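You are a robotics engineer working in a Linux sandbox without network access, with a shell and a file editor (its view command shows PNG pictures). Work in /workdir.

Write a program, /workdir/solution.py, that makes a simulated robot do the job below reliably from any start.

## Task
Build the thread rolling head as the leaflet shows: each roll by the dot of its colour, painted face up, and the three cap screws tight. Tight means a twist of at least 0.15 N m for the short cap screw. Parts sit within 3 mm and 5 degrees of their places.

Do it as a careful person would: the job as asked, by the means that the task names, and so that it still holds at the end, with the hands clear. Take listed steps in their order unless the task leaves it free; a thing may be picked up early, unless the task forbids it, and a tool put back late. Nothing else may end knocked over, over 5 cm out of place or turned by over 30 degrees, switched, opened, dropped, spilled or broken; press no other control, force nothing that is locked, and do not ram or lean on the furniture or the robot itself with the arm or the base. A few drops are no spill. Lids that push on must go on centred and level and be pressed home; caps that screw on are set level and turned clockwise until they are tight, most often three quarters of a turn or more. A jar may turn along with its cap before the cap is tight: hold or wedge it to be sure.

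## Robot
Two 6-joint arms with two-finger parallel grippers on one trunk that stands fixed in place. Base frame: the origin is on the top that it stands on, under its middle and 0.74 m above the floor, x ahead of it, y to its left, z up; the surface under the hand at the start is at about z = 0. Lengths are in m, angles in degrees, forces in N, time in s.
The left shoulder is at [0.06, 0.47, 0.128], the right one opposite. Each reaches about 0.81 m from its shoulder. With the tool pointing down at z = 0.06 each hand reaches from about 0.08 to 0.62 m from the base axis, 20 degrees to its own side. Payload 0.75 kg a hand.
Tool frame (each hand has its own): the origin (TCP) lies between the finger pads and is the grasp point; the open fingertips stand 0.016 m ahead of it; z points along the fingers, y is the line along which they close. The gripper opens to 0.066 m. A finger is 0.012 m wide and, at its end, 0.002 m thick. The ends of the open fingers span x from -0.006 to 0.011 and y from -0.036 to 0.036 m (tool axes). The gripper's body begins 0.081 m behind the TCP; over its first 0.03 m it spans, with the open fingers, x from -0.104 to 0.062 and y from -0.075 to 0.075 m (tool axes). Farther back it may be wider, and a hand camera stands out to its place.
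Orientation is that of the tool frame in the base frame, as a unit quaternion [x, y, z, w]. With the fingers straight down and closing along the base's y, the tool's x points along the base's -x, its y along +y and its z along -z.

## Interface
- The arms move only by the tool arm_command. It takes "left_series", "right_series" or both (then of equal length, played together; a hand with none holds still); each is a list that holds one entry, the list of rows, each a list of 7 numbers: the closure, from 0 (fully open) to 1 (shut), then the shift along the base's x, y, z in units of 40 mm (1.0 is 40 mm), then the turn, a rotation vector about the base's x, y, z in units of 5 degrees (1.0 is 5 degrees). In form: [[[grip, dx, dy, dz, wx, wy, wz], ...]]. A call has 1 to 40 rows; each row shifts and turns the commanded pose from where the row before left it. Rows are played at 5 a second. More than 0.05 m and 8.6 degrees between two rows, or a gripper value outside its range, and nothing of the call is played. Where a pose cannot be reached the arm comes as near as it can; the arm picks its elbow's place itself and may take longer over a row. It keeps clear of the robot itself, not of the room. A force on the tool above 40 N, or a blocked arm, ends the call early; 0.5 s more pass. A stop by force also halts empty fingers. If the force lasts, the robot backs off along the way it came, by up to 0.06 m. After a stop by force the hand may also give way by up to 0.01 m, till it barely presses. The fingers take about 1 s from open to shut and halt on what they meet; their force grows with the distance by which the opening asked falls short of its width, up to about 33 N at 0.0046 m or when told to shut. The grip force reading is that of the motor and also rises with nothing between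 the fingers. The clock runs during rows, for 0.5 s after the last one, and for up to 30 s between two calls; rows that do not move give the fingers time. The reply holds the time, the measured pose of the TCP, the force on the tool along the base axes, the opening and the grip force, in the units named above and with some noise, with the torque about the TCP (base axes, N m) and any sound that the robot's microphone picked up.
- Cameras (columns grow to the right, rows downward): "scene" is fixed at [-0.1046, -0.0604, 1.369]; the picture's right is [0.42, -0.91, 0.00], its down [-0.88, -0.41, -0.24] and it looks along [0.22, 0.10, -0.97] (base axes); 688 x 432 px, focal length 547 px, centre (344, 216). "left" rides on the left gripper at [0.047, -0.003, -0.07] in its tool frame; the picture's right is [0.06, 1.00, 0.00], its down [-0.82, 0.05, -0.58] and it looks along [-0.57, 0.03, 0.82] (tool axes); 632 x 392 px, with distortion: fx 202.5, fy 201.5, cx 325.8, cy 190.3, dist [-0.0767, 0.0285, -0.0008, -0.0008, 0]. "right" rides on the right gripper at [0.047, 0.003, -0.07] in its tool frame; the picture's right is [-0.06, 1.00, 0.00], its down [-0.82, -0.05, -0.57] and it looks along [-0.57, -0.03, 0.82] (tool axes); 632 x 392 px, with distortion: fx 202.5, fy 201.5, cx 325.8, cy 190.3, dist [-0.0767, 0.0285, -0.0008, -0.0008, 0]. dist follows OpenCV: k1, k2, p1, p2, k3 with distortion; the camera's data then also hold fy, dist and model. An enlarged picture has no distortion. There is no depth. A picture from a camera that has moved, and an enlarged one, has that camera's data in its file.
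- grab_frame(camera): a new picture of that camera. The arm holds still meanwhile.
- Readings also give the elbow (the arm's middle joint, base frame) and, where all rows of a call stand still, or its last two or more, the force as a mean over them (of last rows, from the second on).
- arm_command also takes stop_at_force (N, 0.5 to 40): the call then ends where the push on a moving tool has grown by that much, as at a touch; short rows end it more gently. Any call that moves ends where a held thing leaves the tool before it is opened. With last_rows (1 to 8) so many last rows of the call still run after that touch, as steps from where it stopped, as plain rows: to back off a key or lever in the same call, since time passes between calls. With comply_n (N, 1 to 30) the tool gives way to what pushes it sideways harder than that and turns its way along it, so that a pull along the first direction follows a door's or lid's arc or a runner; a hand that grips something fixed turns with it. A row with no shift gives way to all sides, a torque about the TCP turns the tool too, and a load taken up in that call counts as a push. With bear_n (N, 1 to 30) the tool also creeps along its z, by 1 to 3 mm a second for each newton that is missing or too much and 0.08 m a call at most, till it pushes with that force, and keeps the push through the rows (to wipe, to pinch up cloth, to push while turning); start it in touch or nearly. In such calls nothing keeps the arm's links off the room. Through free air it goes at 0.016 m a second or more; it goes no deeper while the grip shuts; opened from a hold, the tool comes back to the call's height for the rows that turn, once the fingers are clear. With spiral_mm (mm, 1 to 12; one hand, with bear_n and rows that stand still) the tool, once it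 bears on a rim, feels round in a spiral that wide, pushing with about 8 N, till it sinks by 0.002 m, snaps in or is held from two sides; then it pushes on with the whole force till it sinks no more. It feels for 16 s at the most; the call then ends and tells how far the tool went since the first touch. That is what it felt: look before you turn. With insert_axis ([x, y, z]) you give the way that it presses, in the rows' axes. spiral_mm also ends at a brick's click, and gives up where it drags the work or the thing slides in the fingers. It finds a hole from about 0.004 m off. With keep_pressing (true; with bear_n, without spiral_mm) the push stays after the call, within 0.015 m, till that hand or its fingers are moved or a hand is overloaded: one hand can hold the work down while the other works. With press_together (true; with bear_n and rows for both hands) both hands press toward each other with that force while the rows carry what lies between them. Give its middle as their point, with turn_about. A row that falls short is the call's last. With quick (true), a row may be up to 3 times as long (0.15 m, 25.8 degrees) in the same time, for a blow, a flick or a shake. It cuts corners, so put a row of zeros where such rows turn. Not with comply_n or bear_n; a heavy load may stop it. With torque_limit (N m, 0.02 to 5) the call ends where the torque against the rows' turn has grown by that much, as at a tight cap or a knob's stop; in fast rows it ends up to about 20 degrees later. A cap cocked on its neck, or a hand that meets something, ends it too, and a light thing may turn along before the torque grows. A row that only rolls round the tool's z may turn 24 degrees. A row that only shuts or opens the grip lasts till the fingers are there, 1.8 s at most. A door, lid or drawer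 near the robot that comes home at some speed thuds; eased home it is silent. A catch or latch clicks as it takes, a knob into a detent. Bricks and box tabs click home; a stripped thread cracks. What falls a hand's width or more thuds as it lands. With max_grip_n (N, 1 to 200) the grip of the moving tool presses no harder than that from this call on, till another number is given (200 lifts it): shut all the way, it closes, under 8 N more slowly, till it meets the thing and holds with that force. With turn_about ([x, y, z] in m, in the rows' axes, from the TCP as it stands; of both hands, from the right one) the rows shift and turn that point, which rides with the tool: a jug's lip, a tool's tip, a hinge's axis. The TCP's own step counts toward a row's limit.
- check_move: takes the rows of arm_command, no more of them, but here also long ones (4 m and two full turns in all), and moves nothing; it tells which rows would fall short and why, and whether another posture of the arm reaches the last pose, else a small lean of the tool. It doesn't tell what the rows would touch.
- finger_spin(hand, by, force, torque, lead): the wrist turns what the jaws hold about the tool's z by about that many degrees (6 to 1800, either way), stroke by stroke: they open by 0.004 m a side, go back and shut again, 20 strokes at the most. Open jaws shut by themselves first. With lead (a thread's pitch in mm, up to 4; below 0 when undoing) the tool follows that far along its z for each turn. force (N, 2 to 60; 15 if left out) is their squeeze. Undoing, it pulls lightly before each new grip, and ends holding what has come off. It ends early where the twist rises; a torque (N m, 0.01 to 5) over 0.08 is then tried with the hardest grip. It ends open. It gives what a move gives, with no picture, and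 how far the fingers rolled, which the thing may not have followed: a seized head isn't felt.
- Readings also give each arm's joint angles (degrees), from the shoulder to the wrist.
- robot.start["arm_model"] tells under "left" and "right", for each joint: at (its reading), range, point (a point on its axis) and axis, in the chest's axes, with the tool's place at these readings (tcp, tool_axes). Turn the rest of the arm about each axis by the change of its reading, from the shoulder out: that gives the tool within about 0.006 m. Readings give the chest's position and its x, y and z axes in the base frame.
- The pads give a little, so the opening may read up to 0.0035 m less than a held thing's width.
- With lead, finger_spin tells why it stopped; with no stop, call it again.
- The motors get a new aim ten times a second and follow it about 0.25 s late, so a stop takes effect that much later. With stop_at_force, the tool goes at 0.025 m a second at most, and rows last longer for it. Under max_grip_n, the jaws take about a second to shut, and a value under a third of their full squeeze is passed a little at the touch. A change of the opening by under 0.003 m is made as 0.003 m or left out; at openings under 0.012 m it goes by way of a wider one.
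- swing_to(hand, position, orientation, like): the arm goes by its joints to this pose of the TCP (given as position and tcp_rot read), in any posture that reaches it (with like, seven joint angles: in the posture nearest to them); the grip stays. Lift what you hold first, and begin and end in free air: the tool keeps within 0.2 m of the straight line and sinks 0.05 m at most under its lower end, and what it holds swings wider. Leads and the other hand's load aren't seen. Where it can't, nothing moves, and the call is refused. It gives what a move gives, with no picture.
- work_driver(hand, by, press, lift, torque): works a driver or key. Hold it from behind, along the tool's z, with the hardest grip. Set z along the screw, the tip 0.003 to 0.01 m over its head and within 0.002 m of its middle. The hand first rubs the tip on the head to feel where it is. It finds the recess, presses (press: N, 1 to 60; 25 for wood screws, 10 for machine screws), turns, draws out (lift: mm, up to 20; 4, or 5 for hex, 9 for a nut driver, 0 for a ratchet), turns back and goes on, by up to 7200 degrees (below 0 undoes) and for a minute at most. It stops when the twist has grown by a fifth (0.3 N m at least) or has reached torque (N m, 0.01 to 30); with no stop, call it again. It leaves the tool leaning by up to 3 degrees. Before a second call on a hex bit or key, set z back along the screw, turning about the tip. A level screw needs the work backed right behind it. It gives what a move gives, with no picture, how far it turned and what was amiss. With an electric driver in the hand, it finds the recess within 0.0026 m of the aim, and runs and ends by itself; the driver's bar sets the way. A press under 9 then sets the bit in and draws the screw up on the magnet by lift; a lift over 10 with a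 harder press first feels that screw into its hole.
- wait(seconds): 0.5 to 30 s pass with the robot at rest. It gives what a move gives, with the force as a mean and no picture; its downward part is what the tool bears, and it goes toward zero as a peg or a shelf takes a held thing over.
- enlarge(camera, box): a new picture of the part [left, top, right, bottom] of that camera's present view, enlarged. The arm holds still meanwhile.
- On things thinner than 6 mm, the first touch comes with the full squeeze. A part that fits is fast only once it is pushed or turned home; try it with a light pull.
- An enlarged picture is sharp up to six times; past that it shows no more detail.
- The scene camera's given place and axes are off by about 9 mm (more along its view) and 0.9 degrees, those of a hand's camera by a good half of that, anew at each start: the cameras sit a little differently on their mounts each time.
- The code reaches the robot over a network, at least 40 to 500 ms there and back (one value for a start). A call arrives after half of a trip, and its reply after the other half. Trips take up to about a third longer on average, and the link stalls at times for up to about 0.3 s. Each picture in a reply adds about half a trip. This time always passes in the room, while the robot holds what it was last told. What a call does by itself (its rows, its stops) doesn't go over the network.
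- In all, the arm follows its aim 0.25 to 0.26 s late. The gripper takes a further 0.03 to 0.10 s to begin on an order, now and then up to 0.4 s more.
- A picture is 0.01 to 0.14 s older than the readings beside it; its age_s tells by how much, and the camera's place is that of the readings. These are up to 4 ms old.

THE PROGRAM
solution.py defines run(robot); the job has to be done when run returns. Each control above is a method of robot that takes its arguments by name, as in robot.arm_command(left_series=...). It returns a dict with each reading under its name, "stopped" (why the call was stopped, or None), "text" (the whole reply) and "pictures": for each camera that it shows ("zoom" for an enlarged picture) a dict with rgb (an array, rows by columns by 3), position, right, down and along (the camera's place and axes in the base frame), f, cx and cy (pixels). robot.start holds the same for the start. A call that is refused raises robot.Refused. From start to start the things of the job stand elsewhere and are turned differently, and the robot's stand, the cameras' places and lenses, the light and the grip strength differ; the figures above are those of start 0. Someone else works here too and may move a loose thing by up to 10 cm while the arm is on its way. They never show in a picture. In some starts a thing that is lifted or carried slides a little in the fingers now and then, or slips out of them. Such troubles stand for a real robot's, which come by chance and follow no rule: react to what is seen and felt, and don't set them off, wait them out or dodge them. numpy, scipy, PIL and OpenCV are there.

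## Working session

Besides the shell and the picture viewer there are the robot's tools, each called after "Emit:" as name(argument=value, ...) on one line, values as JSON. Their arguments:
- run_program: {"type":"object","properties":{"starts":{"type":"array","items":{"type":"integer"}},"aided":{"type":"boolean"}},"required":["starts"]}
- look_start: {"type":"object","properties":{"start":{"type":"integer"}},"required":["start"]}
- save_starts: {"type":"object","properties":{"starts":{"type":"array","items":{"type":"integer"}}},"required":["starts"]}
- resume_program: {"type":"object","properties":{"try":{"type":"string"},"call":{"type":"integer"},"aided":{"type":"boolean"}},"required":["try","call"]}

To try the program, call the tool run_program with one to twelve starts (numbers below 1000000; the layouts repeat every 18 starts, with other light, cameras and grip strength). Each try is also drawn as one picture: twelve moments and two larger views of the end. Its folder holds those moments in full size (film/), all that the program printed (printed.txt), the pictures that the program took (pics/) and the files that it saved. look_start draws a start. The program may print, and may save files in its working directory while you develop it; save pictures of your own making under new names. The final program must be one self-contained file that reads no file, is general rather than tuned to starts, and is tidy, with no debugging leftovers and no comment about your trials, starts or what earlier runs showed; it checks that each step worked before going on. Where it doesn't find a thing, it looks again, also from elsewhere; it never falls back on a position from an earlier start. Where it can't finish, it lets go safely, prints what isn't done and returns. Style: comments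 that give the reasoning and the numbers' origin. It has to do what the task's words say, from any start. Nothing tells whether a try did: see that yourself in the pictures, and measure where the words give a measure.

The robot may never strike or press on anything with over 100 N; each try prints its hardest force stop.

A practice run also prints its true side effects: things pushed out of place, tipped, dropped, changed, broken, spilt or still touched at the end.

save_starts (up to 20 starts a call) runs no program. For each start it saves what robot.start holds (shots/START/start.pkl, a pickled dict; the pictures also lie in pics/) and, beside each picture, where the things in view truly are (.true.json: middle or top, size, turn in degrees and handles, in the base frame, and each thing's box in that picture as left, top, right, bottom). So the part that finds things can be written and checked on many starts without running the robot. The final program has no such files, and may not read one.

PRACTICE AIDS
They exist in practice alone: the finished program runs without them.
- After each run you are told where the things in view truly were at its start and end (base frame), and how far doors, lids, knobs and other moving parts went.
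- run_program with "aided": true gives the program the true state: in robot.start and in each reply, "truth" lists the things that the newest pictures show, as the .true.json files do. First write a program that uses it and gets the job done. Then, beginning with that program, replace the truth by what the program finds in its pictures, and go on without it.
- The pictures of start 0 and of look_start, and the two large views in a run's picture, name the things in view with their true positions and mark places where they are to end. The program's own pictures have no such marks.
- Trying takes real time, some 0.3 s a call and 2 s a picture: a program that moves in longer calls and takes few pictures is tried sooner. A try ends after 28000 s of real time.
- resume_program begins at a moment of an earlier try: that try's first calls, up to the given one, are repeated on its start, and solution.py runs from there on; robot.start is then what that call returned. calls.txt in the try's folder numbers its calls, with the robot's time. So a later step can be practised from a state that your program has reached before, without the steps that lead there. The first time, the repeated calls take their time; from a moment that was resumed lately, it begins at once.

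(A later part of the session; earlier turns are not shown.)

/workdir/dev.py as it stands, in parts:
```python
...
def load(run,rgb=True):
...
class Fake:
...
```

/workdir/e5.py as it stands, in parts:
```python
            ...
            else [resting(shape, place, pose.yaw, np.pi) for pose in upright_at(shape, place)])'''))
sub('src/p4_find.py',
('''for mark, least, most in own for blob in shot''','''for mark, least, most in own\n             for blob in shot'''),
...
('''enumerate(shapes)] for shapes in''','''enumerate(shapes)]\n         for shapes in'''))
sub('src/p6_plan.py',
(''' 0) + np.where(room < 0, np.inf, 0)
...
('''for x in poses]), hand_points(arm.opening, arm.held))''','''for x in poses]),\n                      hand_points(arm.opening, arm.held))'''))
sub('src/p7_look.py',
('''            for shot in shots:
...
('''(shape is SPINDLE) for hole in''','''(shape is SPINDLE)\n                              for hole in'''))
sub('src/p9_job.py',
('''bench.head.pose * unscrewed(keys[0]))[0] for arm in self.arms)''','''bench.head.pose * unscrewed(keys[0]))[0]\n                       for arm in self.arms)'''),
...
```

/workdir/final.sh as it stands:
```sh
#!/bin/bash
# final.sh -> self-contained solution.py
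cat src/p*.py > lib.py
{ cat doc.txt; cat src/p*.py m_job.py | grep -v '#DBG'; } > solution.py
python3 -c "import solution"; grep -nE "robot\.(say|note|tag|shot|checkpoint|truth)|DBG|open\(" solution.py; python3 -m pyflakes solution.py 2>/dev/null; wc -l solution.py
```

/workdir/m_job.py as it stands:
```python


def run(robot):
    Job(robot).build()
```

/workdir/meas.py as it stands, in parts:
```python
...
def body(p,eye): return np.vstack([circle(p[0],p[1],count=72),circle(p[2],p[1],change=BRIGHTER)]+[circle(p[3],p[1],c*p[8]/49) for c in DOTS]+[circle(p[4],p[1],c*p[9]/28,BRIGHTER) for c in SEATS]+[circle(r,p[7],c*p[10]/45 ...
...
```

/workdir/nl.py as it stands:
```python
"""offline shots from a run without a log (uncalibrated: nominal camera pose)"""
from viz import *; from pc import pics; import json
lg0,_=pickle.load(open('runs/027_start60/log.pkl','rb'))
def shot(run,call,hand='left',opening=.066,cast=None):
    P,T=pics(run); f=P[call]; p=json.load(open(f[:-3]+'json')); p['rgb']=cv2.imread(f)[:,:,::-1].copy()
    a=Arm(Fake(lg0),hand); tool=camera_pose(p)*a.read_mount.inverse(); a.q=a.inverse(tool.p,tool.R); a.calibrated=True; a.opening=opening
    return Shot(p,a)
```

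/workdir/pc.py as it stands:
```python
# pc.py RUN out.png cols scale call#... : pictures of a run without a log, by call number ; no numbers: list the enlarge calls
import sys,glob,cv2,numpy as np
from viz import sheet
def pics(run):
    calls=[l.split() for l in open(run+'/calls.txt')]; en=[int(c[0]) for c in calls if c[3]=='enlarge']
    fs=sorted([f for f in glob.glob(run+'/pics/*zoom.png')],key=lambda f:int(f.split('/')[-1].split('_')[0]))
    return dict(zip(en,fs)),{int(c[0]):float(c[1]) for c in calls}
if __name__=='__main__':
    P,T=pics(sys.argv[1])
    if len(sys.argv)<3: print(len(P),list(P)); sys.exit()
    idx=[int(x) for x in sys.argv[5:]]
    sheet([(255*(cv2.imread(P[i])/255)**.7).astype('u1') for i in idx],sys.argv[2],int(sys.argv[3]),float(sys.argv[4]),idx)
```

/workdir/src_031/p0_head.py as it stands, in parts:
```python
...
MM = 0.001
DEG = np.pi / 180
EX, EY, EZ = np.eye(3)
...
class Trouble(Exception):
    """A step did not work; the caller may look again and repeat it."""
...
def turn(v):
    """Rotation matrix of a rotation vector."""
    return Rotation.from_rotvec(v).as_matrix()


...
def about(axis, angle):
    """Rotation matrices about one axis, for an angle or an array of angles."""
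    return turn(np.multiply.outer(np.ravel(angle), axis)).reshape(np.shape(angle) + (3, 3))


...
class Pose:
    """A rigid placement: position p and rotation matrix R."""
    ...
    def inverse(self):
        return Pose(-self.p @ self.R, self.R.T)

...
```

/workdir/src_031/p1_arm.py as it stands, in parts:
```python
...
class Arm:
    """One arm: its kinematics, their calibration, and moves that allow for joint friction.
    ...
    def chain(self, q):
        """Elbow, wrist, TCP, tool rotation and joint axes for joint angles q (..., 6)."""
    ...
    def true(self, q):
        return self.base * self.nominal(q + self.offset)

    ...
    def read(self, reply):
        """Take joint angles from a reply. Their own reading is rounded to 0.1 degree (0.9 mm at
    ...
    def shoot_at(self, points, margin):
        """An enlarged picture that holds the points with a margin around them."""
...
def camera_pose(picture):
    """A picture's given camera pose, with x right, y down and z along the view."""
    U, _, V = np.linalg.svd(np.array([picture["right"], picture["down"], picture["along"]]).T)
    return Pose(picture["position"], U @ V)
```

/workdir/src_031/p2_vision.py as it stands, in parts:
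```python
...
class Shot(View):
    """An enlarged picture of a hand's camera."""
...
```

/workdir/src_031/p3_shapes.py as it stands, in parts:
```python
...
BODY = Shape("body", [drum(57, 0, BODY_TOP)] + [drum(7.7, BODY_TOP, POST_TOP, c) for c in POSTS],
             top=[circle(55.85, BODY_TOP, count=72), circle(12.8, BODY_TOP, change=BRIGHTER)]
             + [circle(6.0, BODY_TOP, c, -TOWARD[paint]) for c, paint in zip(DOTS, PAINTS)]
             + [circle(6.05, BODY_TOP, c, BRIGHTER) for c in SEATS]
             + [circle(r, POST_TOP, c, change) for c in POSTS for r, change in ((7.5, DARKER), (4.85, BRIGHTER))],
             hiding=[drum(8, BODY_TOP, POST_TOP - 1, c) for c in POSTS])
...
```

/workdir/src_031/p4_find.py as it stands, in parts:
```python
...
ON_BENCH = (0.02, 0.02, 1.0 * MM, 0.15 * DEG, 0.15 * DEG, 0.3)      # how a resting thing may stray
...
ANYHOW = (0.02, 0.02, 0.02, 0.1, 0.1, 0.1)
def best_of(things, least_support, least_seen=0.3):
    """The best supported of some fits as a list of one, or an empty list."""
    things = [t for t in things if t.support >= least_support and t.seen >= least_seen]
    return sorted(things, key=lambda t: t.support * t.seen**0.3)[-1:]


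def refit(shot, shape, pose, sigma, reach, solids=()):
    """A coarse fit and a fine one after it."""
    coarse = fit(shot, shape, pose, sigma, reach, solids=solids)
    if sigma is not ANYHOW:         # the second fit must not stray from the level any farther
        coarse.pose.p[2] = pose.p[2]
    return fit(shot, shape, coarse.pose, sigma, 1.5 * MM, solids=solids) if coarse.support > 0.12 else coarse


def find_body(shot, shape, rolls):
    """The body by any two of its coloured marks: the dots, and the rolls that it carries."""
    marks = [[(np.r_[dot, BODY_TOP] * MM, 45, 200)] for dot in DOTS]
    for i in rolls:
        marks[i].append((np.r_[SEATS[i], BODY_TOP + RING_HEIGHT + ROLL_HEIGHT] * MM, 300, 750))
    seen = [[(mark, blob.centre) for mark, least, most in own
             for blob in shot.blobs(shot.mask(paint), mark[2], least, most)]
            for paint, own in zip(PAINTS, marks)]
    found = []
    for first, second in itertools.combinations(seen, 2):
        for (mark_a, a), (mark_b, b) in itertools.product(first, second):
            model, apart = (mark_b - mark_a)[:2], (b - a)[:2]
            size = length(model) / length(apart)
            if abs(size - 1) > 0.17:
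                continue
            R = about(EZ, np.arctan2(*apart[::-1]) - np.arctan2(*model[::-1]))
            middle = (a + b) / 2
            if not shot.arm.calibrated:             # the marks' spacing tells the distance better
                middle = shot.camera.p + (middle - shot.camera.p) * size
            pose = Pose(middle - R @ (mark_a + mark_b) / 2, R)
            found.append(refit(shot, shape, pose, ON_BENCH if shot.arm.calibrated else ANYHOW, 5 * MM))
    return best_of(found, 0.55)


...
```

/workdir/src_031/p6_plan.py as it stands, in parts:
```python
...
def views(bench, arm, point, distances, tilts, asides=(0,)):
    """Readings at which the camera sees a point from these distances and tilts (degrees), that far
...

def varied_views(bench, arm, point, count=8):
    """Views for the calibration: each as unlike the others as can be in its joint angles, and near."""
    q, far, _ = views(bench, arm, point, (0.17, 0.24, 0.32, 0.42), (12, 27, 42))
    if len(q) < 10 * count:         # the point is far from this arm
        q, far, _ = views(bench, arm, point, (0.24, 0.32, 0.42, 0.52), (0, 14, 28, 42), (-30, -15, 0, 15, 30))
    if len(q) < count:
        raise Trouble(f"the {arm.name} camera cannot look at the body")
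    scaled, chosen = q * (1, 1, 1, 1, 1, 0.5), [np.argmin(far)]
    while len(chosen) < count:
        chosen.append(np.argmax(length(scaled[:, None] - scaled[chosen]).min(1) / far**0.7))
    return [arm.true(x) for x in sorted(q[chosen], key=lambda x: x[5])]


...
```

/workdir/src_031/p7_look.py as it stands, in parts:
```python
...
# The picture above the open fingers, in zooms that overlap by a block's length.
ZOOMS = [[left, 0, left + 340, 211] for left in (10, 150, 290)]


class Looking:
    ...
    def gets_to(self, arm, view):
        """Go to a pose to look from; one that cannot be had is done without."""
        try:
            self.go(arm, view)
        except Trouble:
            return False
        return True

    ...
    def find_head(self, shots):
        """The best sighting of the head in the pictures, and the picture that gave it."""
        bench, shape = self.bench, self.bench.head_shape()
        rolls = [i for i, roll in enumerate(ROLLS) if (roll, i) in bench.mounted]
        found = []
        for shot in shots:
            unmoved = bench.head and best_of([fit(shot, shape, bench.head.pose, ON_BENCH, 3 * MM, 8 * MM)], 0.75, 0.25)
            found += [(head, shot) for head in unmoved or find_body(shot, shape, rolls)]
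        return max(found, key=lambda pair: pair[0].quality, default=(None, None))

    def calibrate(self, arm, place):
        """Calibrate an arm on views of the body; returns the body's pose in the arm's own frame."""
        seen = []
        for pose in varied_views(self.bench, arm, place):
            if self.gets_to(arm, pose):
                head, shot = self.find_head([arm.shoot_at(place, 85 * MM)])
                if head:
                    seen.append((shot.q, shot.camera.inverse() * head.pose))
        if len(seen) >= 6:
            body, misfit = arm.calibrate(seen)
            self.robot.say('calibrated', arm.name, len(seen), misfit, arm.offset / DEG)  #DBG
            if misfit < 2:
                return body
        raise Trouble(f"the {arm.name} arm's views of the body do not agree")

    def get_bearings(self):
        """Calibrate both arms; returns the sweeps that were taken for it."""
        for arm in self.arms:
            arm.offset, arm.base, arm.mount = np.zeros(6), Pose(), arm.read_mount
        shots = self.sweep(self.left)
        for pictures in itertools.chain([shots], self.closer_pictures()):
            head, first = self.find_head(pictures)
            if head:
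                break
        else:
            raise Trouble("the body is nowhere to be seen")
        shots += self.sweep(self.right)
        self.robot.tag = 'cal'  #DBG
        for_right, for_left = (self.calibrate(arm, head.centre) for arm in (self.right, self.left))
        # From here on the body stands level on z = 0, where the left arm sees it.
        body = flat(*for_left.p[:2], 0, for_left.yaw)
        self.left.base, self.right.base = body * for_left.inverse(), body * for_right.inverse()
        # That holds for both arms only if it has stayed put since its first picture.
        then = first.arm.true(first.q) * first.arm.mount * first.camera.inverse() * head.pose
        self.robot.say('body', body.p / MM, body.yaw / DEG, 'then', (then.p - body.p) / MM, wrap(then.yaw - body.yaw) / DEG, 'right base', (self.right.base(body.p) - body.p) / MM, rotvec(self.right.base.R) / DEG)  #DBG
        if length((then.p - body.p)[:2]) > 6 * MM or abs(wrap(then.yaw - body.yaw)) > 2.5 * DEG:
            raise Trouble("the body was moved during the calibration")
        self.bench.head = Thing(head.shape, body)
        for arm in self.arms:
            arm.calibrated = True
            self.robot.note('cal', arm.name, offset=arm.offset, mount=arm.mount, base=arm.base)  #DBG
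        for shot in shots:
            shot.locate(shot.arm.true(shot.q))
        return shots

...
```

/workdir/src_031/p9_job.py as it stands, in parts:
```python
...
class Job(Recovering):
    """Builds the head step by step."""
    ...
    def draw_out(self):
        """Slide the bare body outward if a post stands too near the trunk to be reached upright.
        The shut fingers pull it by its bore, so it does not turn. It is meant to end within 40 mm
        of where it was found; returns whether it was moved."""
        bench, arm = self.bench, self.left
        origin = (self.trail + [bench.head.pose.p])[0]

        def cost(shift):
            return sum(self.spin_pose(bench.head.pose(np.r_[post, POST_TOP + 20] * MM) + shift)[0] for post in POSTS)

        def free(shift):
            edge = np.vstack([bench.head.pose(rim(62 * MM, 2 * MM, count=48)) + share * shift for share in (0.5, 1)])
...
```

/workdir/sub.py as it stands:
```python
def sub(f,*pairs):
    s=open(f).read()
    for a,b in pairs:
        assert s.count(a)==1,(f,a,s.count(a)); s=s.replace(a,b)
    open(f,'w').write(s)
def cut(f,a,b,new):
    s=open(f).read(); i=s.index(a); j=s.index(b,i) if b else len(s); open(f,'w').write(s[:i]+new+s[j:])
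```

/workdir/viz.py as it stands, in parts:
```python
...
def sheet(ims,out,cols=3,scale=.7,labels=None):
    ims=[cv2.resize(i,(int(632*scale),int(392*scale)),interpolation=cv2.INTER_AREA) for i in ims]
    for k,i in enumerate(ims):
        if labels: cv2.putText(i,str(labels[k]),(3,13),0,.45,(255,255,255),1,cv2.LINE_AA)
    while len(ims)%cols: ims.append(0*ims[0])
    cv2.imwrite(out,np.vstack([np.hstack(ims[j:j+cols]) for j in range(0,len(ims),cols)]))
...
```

```bash
cd /workdir; python3 - <<'EOF'
from pc import *
ims=[];lab=[]
for s,cs in ((112,[277,290,291,292]),(120,[231]),(121,[221]),(116,[57,61,73,242,244,292,374,375])):
    P,T=pics(f'runs/031_start{s}')
    for c in cs:
        c=min(k for k in P if k>=c)
        ims.append((255*(cv2.imread(P[c])/255)**.7).astype('u1')); lab.append(f'{s}:{c}')
sheet(ims,'v/a.png',4,.5,lab)
EOF
sed -n 58,76p runs/031_start116/calls.txt | tr '\n' ';'
```

```text
58 88.3 s arm_command;59 88.4 s enlarge;60 99.9 s arm_command;61 100.0 s enlarge;62 102.2 s arm_command;63 104.6 s arm_command;64 106.6 s arm_command;65 108.5 s arm_command;66 112.5 s arm_command;67 116.1 s arm_command;68 119.8 s arm_command;69 123.6 s arm_command;70 125.5 s arm_command;71 128.1 s arm_command;72 130.1 s arm_command;73 130.3 s enlarge;74 132.0 s wait;75 133.3 s arm_command;76 135.3 s arm_command;
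```

View /workdir/v/a.png

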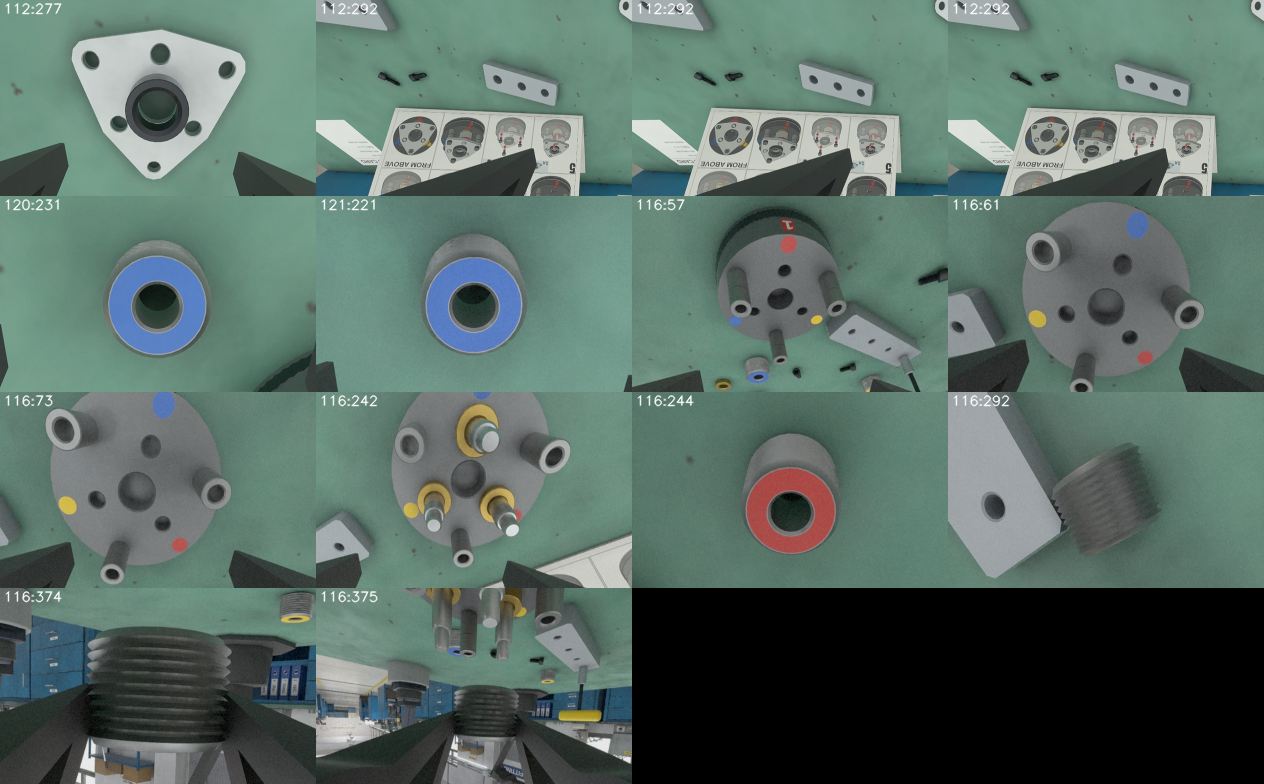

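```bash
cd /workdir; cat > chk.py <<'EOF'
"""chk.py BATCH out.png : for each run, the last picture that shows all three paints large (rolls on the head), and the last picture"""
import sys,glob,cv2,numpy as np
from pc import *
ims=[];lab=[]
for run in sorted(glob.glob(f'runs/{sys.argv[1]}_start*')):
    P,T=pics(run); best=None
    for c in sorted(P):
        if c<150: continue
        im=cv2.resize(cv2.imread(P[c]),None,fx=.25,fy=.25).astype(float)+8; b,g,r=np.log(im).transpose(2,0,1)
        m=min(((r-g>.5)&(r-b>.5)).sum(),((b-g>.25)&(b-r>.5)).sum(),((b-g<-.5)&(r-g>-.05)&(r-g<.5)).sum())
        if best is None or m>best[0]: best=(m,c)
    if best and best[0]>60:
        for c in (best[1],max(P)):
            ims.append((255*(cv2.imread(P[c])/255)**.7).astype('u1')); lab.append(f'{run[-3:]}:{c}')
sheet(ims,sys.argv[2],6,.36,lab)
EOF
python3 chk.py 031 v/a.png; python3 - <<'EOF'
from pc import *
import json
for s,c0 in ((112,277),(120,231),(121,221)):
    P,T=pics(f'runs/031_start{s}')
    def aim(c):
        p=json.load(open(P[c][:-3]+'json')); 
        v=np.array(p['along'])+np.array(p['right'])*(316-p['cx'])/p['f']+np.array(p['down'])*(196-p['cy'])/p['f']
        o=np.array(p['position']); return np.round((o-v*(o[2]-.02)/v[2])[:2]*1000),round(o[2],2)
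    print(s,aim(c0),[(c,aim(c)) for c in P if c>c0 and aim(c)[1]<.2][:1])
EOF
```

```text
112 (array([384., 375.]), np.float64(0.16)) [(318, (array([325., 365.]), np.float64(0.17)))]
120 (array([151.,  26.]), np.float64(0.17)) [(272, (array([159., 119.]), np.float64(0.17)))]
121 (array([228., -20.]), np.float64(0.17)) [(262, (array([156.,  19.]), np.float64(0.18)))]
```

View /workdir/v/a.png

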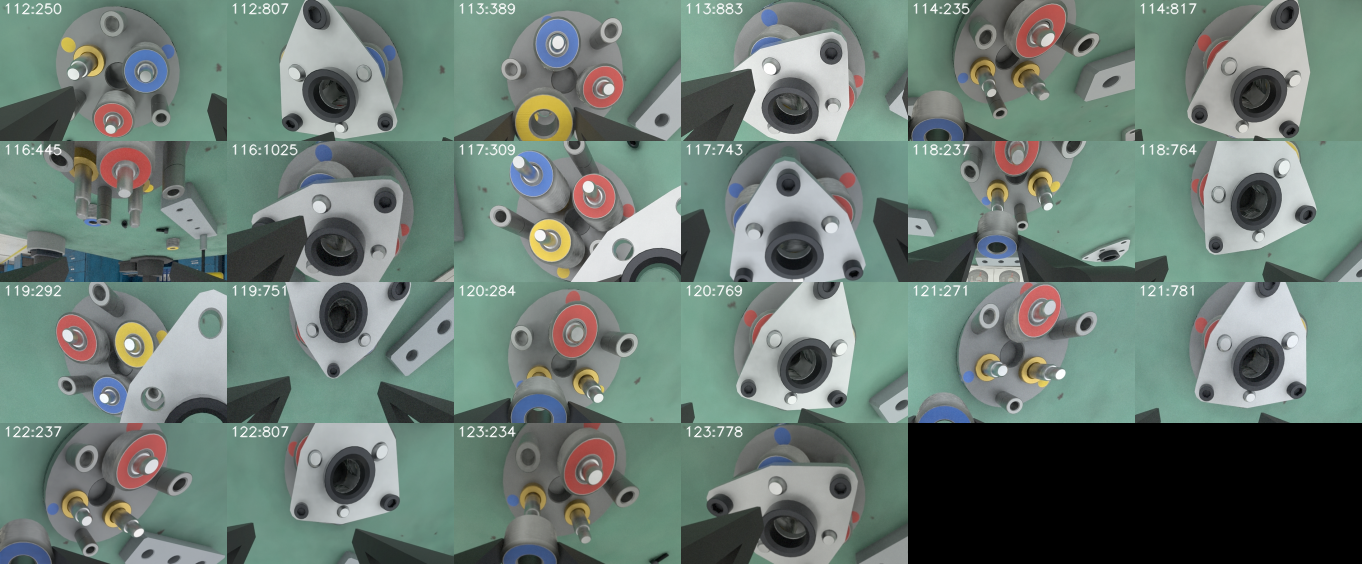

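```bash
cd /workdir; cat > e6.py <<'EOF'
from sub import sub, cut
sub('src/p4_find.py',
('''def find_body(shot, shape, rolls):
    """The body by any two of its coloured marks: the dots, and the rolls that it carries."""
''','''def find_body(shot, shape, rolls=(), before=None):
    """The body by any two of its coloured marks: the dots, and the rolls that it carries. Its posts
    can hide all but one; that will do if it is still turned as in a sighting before."""
'''),
('''    found = []
    for first, second in itertools.combinations(seen, 2):
''','''    starts = []
    for first, second in itertools.combinations(seen, 2):
'''),
('''            pose = Pose(middle - R @ (mark_a + mark_b) / 2, R)
            found.append(refit(shot, shape, pose, ON_BENCH if shot.arm.calibrated else ANYHOW, 5 * MM))
    return best_of(found, 0.55)
''','''            starts.append(Pose(middle - R @ (mark_a + mark_b) / 2, R))
    if before:
        R = about(EZ, before.pose.yaw)
        starts += [Pose(place - R @ mark, R) for mark, place in itertools.chain(*seen)]
    sigma = ON_BENCH if shot.arm.calibrated else ANYHOW
    return best_of([refit(shot, shape, start, sigma, 5 * MM) for start in starts], 0.55)
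'''))
sub('src/p6_plan.py',
('''def varied_views(bench, arm, point, count=8):
    """Views for the calibration: each as unlike the others as can be in its joint angles, and near."""
''','''def varied_views(bench, arm, point, count):
    """Views for the calibration: each as unlike the others as can be in its joint angles, and near.
    That many come in the order of the wrist's roll, and as many again after them to spare."""
'''),
('''    while len(chosen) < count:
''','''    while len(chosen) < 2 * count:
'''),
('''    return [arm.true(x) for x in sorted(q[chosen], key=lambda x: x[5])]
''','''    return [arm.true(q[k]) for k in sorted(chosen[:count], key=lambda k: q[k, 5]) + chosen[count:]]
'''),
('''    if len(q) < count:
''','''    if len(q) < 2 * count:
'''))
cut('src/p7_look.py','    def calibrate(self, arm, place):','    def get_bearings(self):',
'''    def calibrate(self, arm, body):
        """Calibrate an arm on views of the body, from a first sighting of that; returns the body's
        pose in the arm's own frame."""
        seen = []
        for pose in varied_views(self.bench, arm, body.centre, ENOUGH_VIEWS):
            if len(seen) < ENOUGH_VIEWS and self.gets_to(arm, pose):
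                shot = arm.shoot_at(body.centre, 85 * MM)
                seen += [(shot.q, shot.camera.inverse() * t.pose) for t in find_body(shot, BODY, before=body)]
        # Should they not agree, each in turn is left out: a fit can go astray.
        for some in [seen] + [seen[:k] + seen[k + 1:] for k in range(len(seen))]:
            if len(some) >= ENOUGH_VIEWS - 2:
                pose, misfit = arm.calibrate(some)
                self.robot.say('calibrated', arm.name, len(some), misfit, arm.offset / DEG)  #DBG
                if misfit < 2:
                    return pose
        raise Trouble(f"the {arm.name} arm's views of the body do not agree")

''')
sub('src/p7_look.py',
('self.calibrate(arm, head.centre)','self.calibrate(arm, head)'),
('unmoved or find_body(shot, shape, rolls)]','unmoved or find_body(shot, shape, rolls, bench.head)]'),
('''for left in (10, 150, 290)]
''','''for left in (10, 150, 290)]
ENOUGH_VIEWS = 8        # each gives six numbers toward the calibration's eighteen unknowns
'''))
sub('src/p9_job.py',
('''        """Slide the bare body outward if a post stands too near the trunk to be reached upright.
        The shut fingers pull it by its bore, so it does not turn. It is meant to end within 40 mm
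        of where it was found; returns whether it was moved."""''',
'''        """Slide the bare body if a post stands too near the trunk, or too far out, to be reached
        upright. The shut fingers pull it by its bore, so it does not turn. It is meant to end
        within 40 mm of where it was found; returns whether it was moved."""'''))
EOF
python3 e6.py; ./final.sh; cat > t23.py <<'EOF'
from nl import *
import glob,time
for run in sorted(glob.glob('runs/031_start*')+glob.glob('runs/029_start*')):
  P,T=pics(run); cs=sorted(P); 
  def load(c,a):
    f=P[c]; p=json.load(open(f[:-3]+'json')); p['rgb']=cv2.imread(f)[:,:,::-1].copy()
    tool=camera_pose(p)*a.read_mount.inverse(); a.q=a.inverse(tool.p,tool.R); return Shot(p,a)
  L,R=Arm(Fake(lg0),'left'),Arm(Fake(lg0),'right'); L.opening=R.opening=.066
  first=max((h for c in cs[:9] for h in find_body(load(c,L),BODY)),key=lambda h:h.quality,default=None)
  if not first: print(run,'no first'); continue
  for c in cs[9:18]: load(c,R)
  out=[]
  for a,calls in ((R,cs[18:26]),(L,cs[26:34])):
    if a is L and '115' in run: continue
    seen=[]; old=0; t=time.time()
    for c in calls:
      s=load(c,a); h=find_body(s,BODY,before=first); old+=len(find_body(s,BODY))
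      if h: seen.append((s.q,s.camera.inverse()*h[0].pose))
    out.append((old,len(seen),round(float(a.calibrate(seen)[1]),2) if len(seen)>3 else None))
  print(run,np.round(first.centre[:2]/MM),out,flush=True)
EOF
timeout 570 python3 t23.py
```

```text
2456 solution.py
runs/029_start100 [258.  94.] [(8, 8, 0.37), (8, 8, 0.43)]
runs/029_start101 [153. 101.] [(8, 8, 0.46), (8, 8, 0.6)]
runs/029_start102 [260.  66.] [(8, 8, 0.43), (8, 8, 0.31)]
runs/029_start103 [244.  85.] [(8, 8, 0.38), (8, 8, 0.41)]
runs/029_start104 [285.  48.] [(8, 8, 0.4), (8, 8, 0.37)]
runs/029_start105 [207. 104.] [(8, 8, 0.38), (8, 8, 0.41)]
runs/029_start106 [238.  49.] [(8, 8, 0.47), (8, 8, 0.38)]
runs/029_start107 [276.  61.] [(8, 8, 0.51), (8, 8, 0.37)]
runs/029_start108 [337.  75.] [(8, 8, 0.43), (8, 8, 0.31)]
runs/029_start109 [211. 270.] [(8, 8, 0.53), (8, 8, 0.4)]
runs/029_start110 [186. 112.] [(7, 8, 0.44), (8, 8, 0.71)]
runs/029_start111 [177. 155.] [(8, 8, 1.3), (8, 8, 1.02)]
runs/031_start112 [231. 111.] [(8, 8, 0.47), (8, 8, 0.36)]
runs/031_start113 [162.  72.] [(8, 8, 0.4), (8, 8, 0.32)]
runs/031_start114 [281.  58.] [(8, 8, 0.55), (8, 8, 0.48)]
runs/031_start115 [136. 270.] [(5, 7, 0.24)]
runs/031_start116 [380.  58.] [(8, 8, 0.35), (8, 8, 0.54)]
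runs/031_start117 [272. -13.] [(8, 8, 0.37), (8, 8, 0.29)]
runs/031_start118 [255.  95.] [(8, 8, 0.6), (8, 8, 0.42)]
runs/031_start119 [144. 102.] [(8, 8, 0.81), (8, 8, 0.67)]
runs/031_start120 [255.  66.] [(8, 8, 0.45), (8, 8, 0.32)]
runs/031_start121 [251.  88.] [(8, 8, 0.54), (8, 8, 0.39)]
runs/031_start122 [275.  45.] [(8, 8, 0.49), (8, 8, 0.38)]
runs/031_start123 [206. 104.] [(8, 8, 0.51), (8, 8, 0.49)]
```

```bash
cd /workdir; cat > t24.py <<'EOF'
from nl import *
J=Job(Fake(lg0))
for x,y in ((.139,.272),(.12,.29),(.12,.33),(.2,.36),(.211,.27),(.375,.054),(.42,-.05),(.15,.1),(.26,-.01),(.2,-.1)):
    p=np.array([x,y,.035]); out=[]
    for a in J.arms:
        n1=len(views(J.bench,a,p,(0.17, 0.24, 0.32, 0.42), (12, 27, 42))[0]); n2=len(views(J.bench,a,p,(0.24, 0.32, 0.42, 0.52), (0, 14, 28, 42), (-30, -15, 0, 15, 30))[0])
        try: n=len(varied_views(J.bench,a,p,8))
        except Trouble: n=0
        out.append((n1,n2,n))
    print(x,y,out)
EOF
python3 t24.py; python3 - <<'EOF'
import re
s=open('/workdir/chk.py').read()
s=s.replace("""        m=min(((r-g>.5)&(r-b>.5)).sum(),((b-g>.25)&(b-r>.5)).sum(),((b-g<-.5)&(r-g>-.05)&(r-g<.5)).sum())
        if best is None or m>best[0]: best=(m,c)""","""        m=[((r-g>.5)&(r-b>.5)).sum(),((b-g>.25)&(b-r>.5)).sum(),((b-g<-.5)&(r-g>-.05)&(r-g<.5)).sum()]
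        if min(m)>130 and min(m)>.3*max(m): best=(min(m),c)""").replace("for c in (best[1],max(P)):","for c in (best[1],):").replace(",6,.36,",",4,.42,")
open('/workdir/chk.py','w').write(s)
EOF
python3 chk.py 031 v/a.png
```

```text
0.139 0.272 [(159, 866, 16), (9, 79, 16)]
0.12 0.29 [(122, 756, 16), (5, 61, 16)]
0.12 0.33 [(110, 695, 16), (2, 47, 16)]
0.2 0.36 [(185, 1048, 16), (4, 30, 16)]
0.211 0.27 [(226, 1164, 16), (17, 107, 16)]
0.375 0.054 [(170, 873, 16), (87, 513, 16)]
0.42 -0.05 [(83, 463, 16), (140, 765, 16)]
0.15 0.1 [(162, 802, 16), (61, 341, 16)]
0.26 -0.01 [(124, 685, 16), (141, 750, 16)]
0.2 -0.1 [(66, 372, 16), (205, 971, 16)]
```

View /workdir/v/a.png

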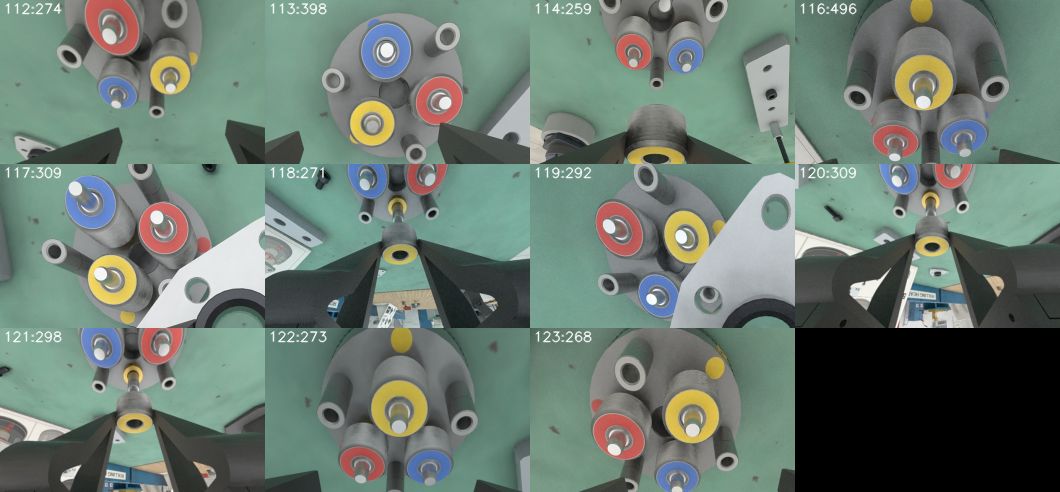

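```bash
cd /workdir; ./final.sh; awk 'length>120{print FNR": "length}' solution.py; rm -rf src_032; cp -r src src_032; cp solution.py final_032.py
```

```text
2456 solution.py
```

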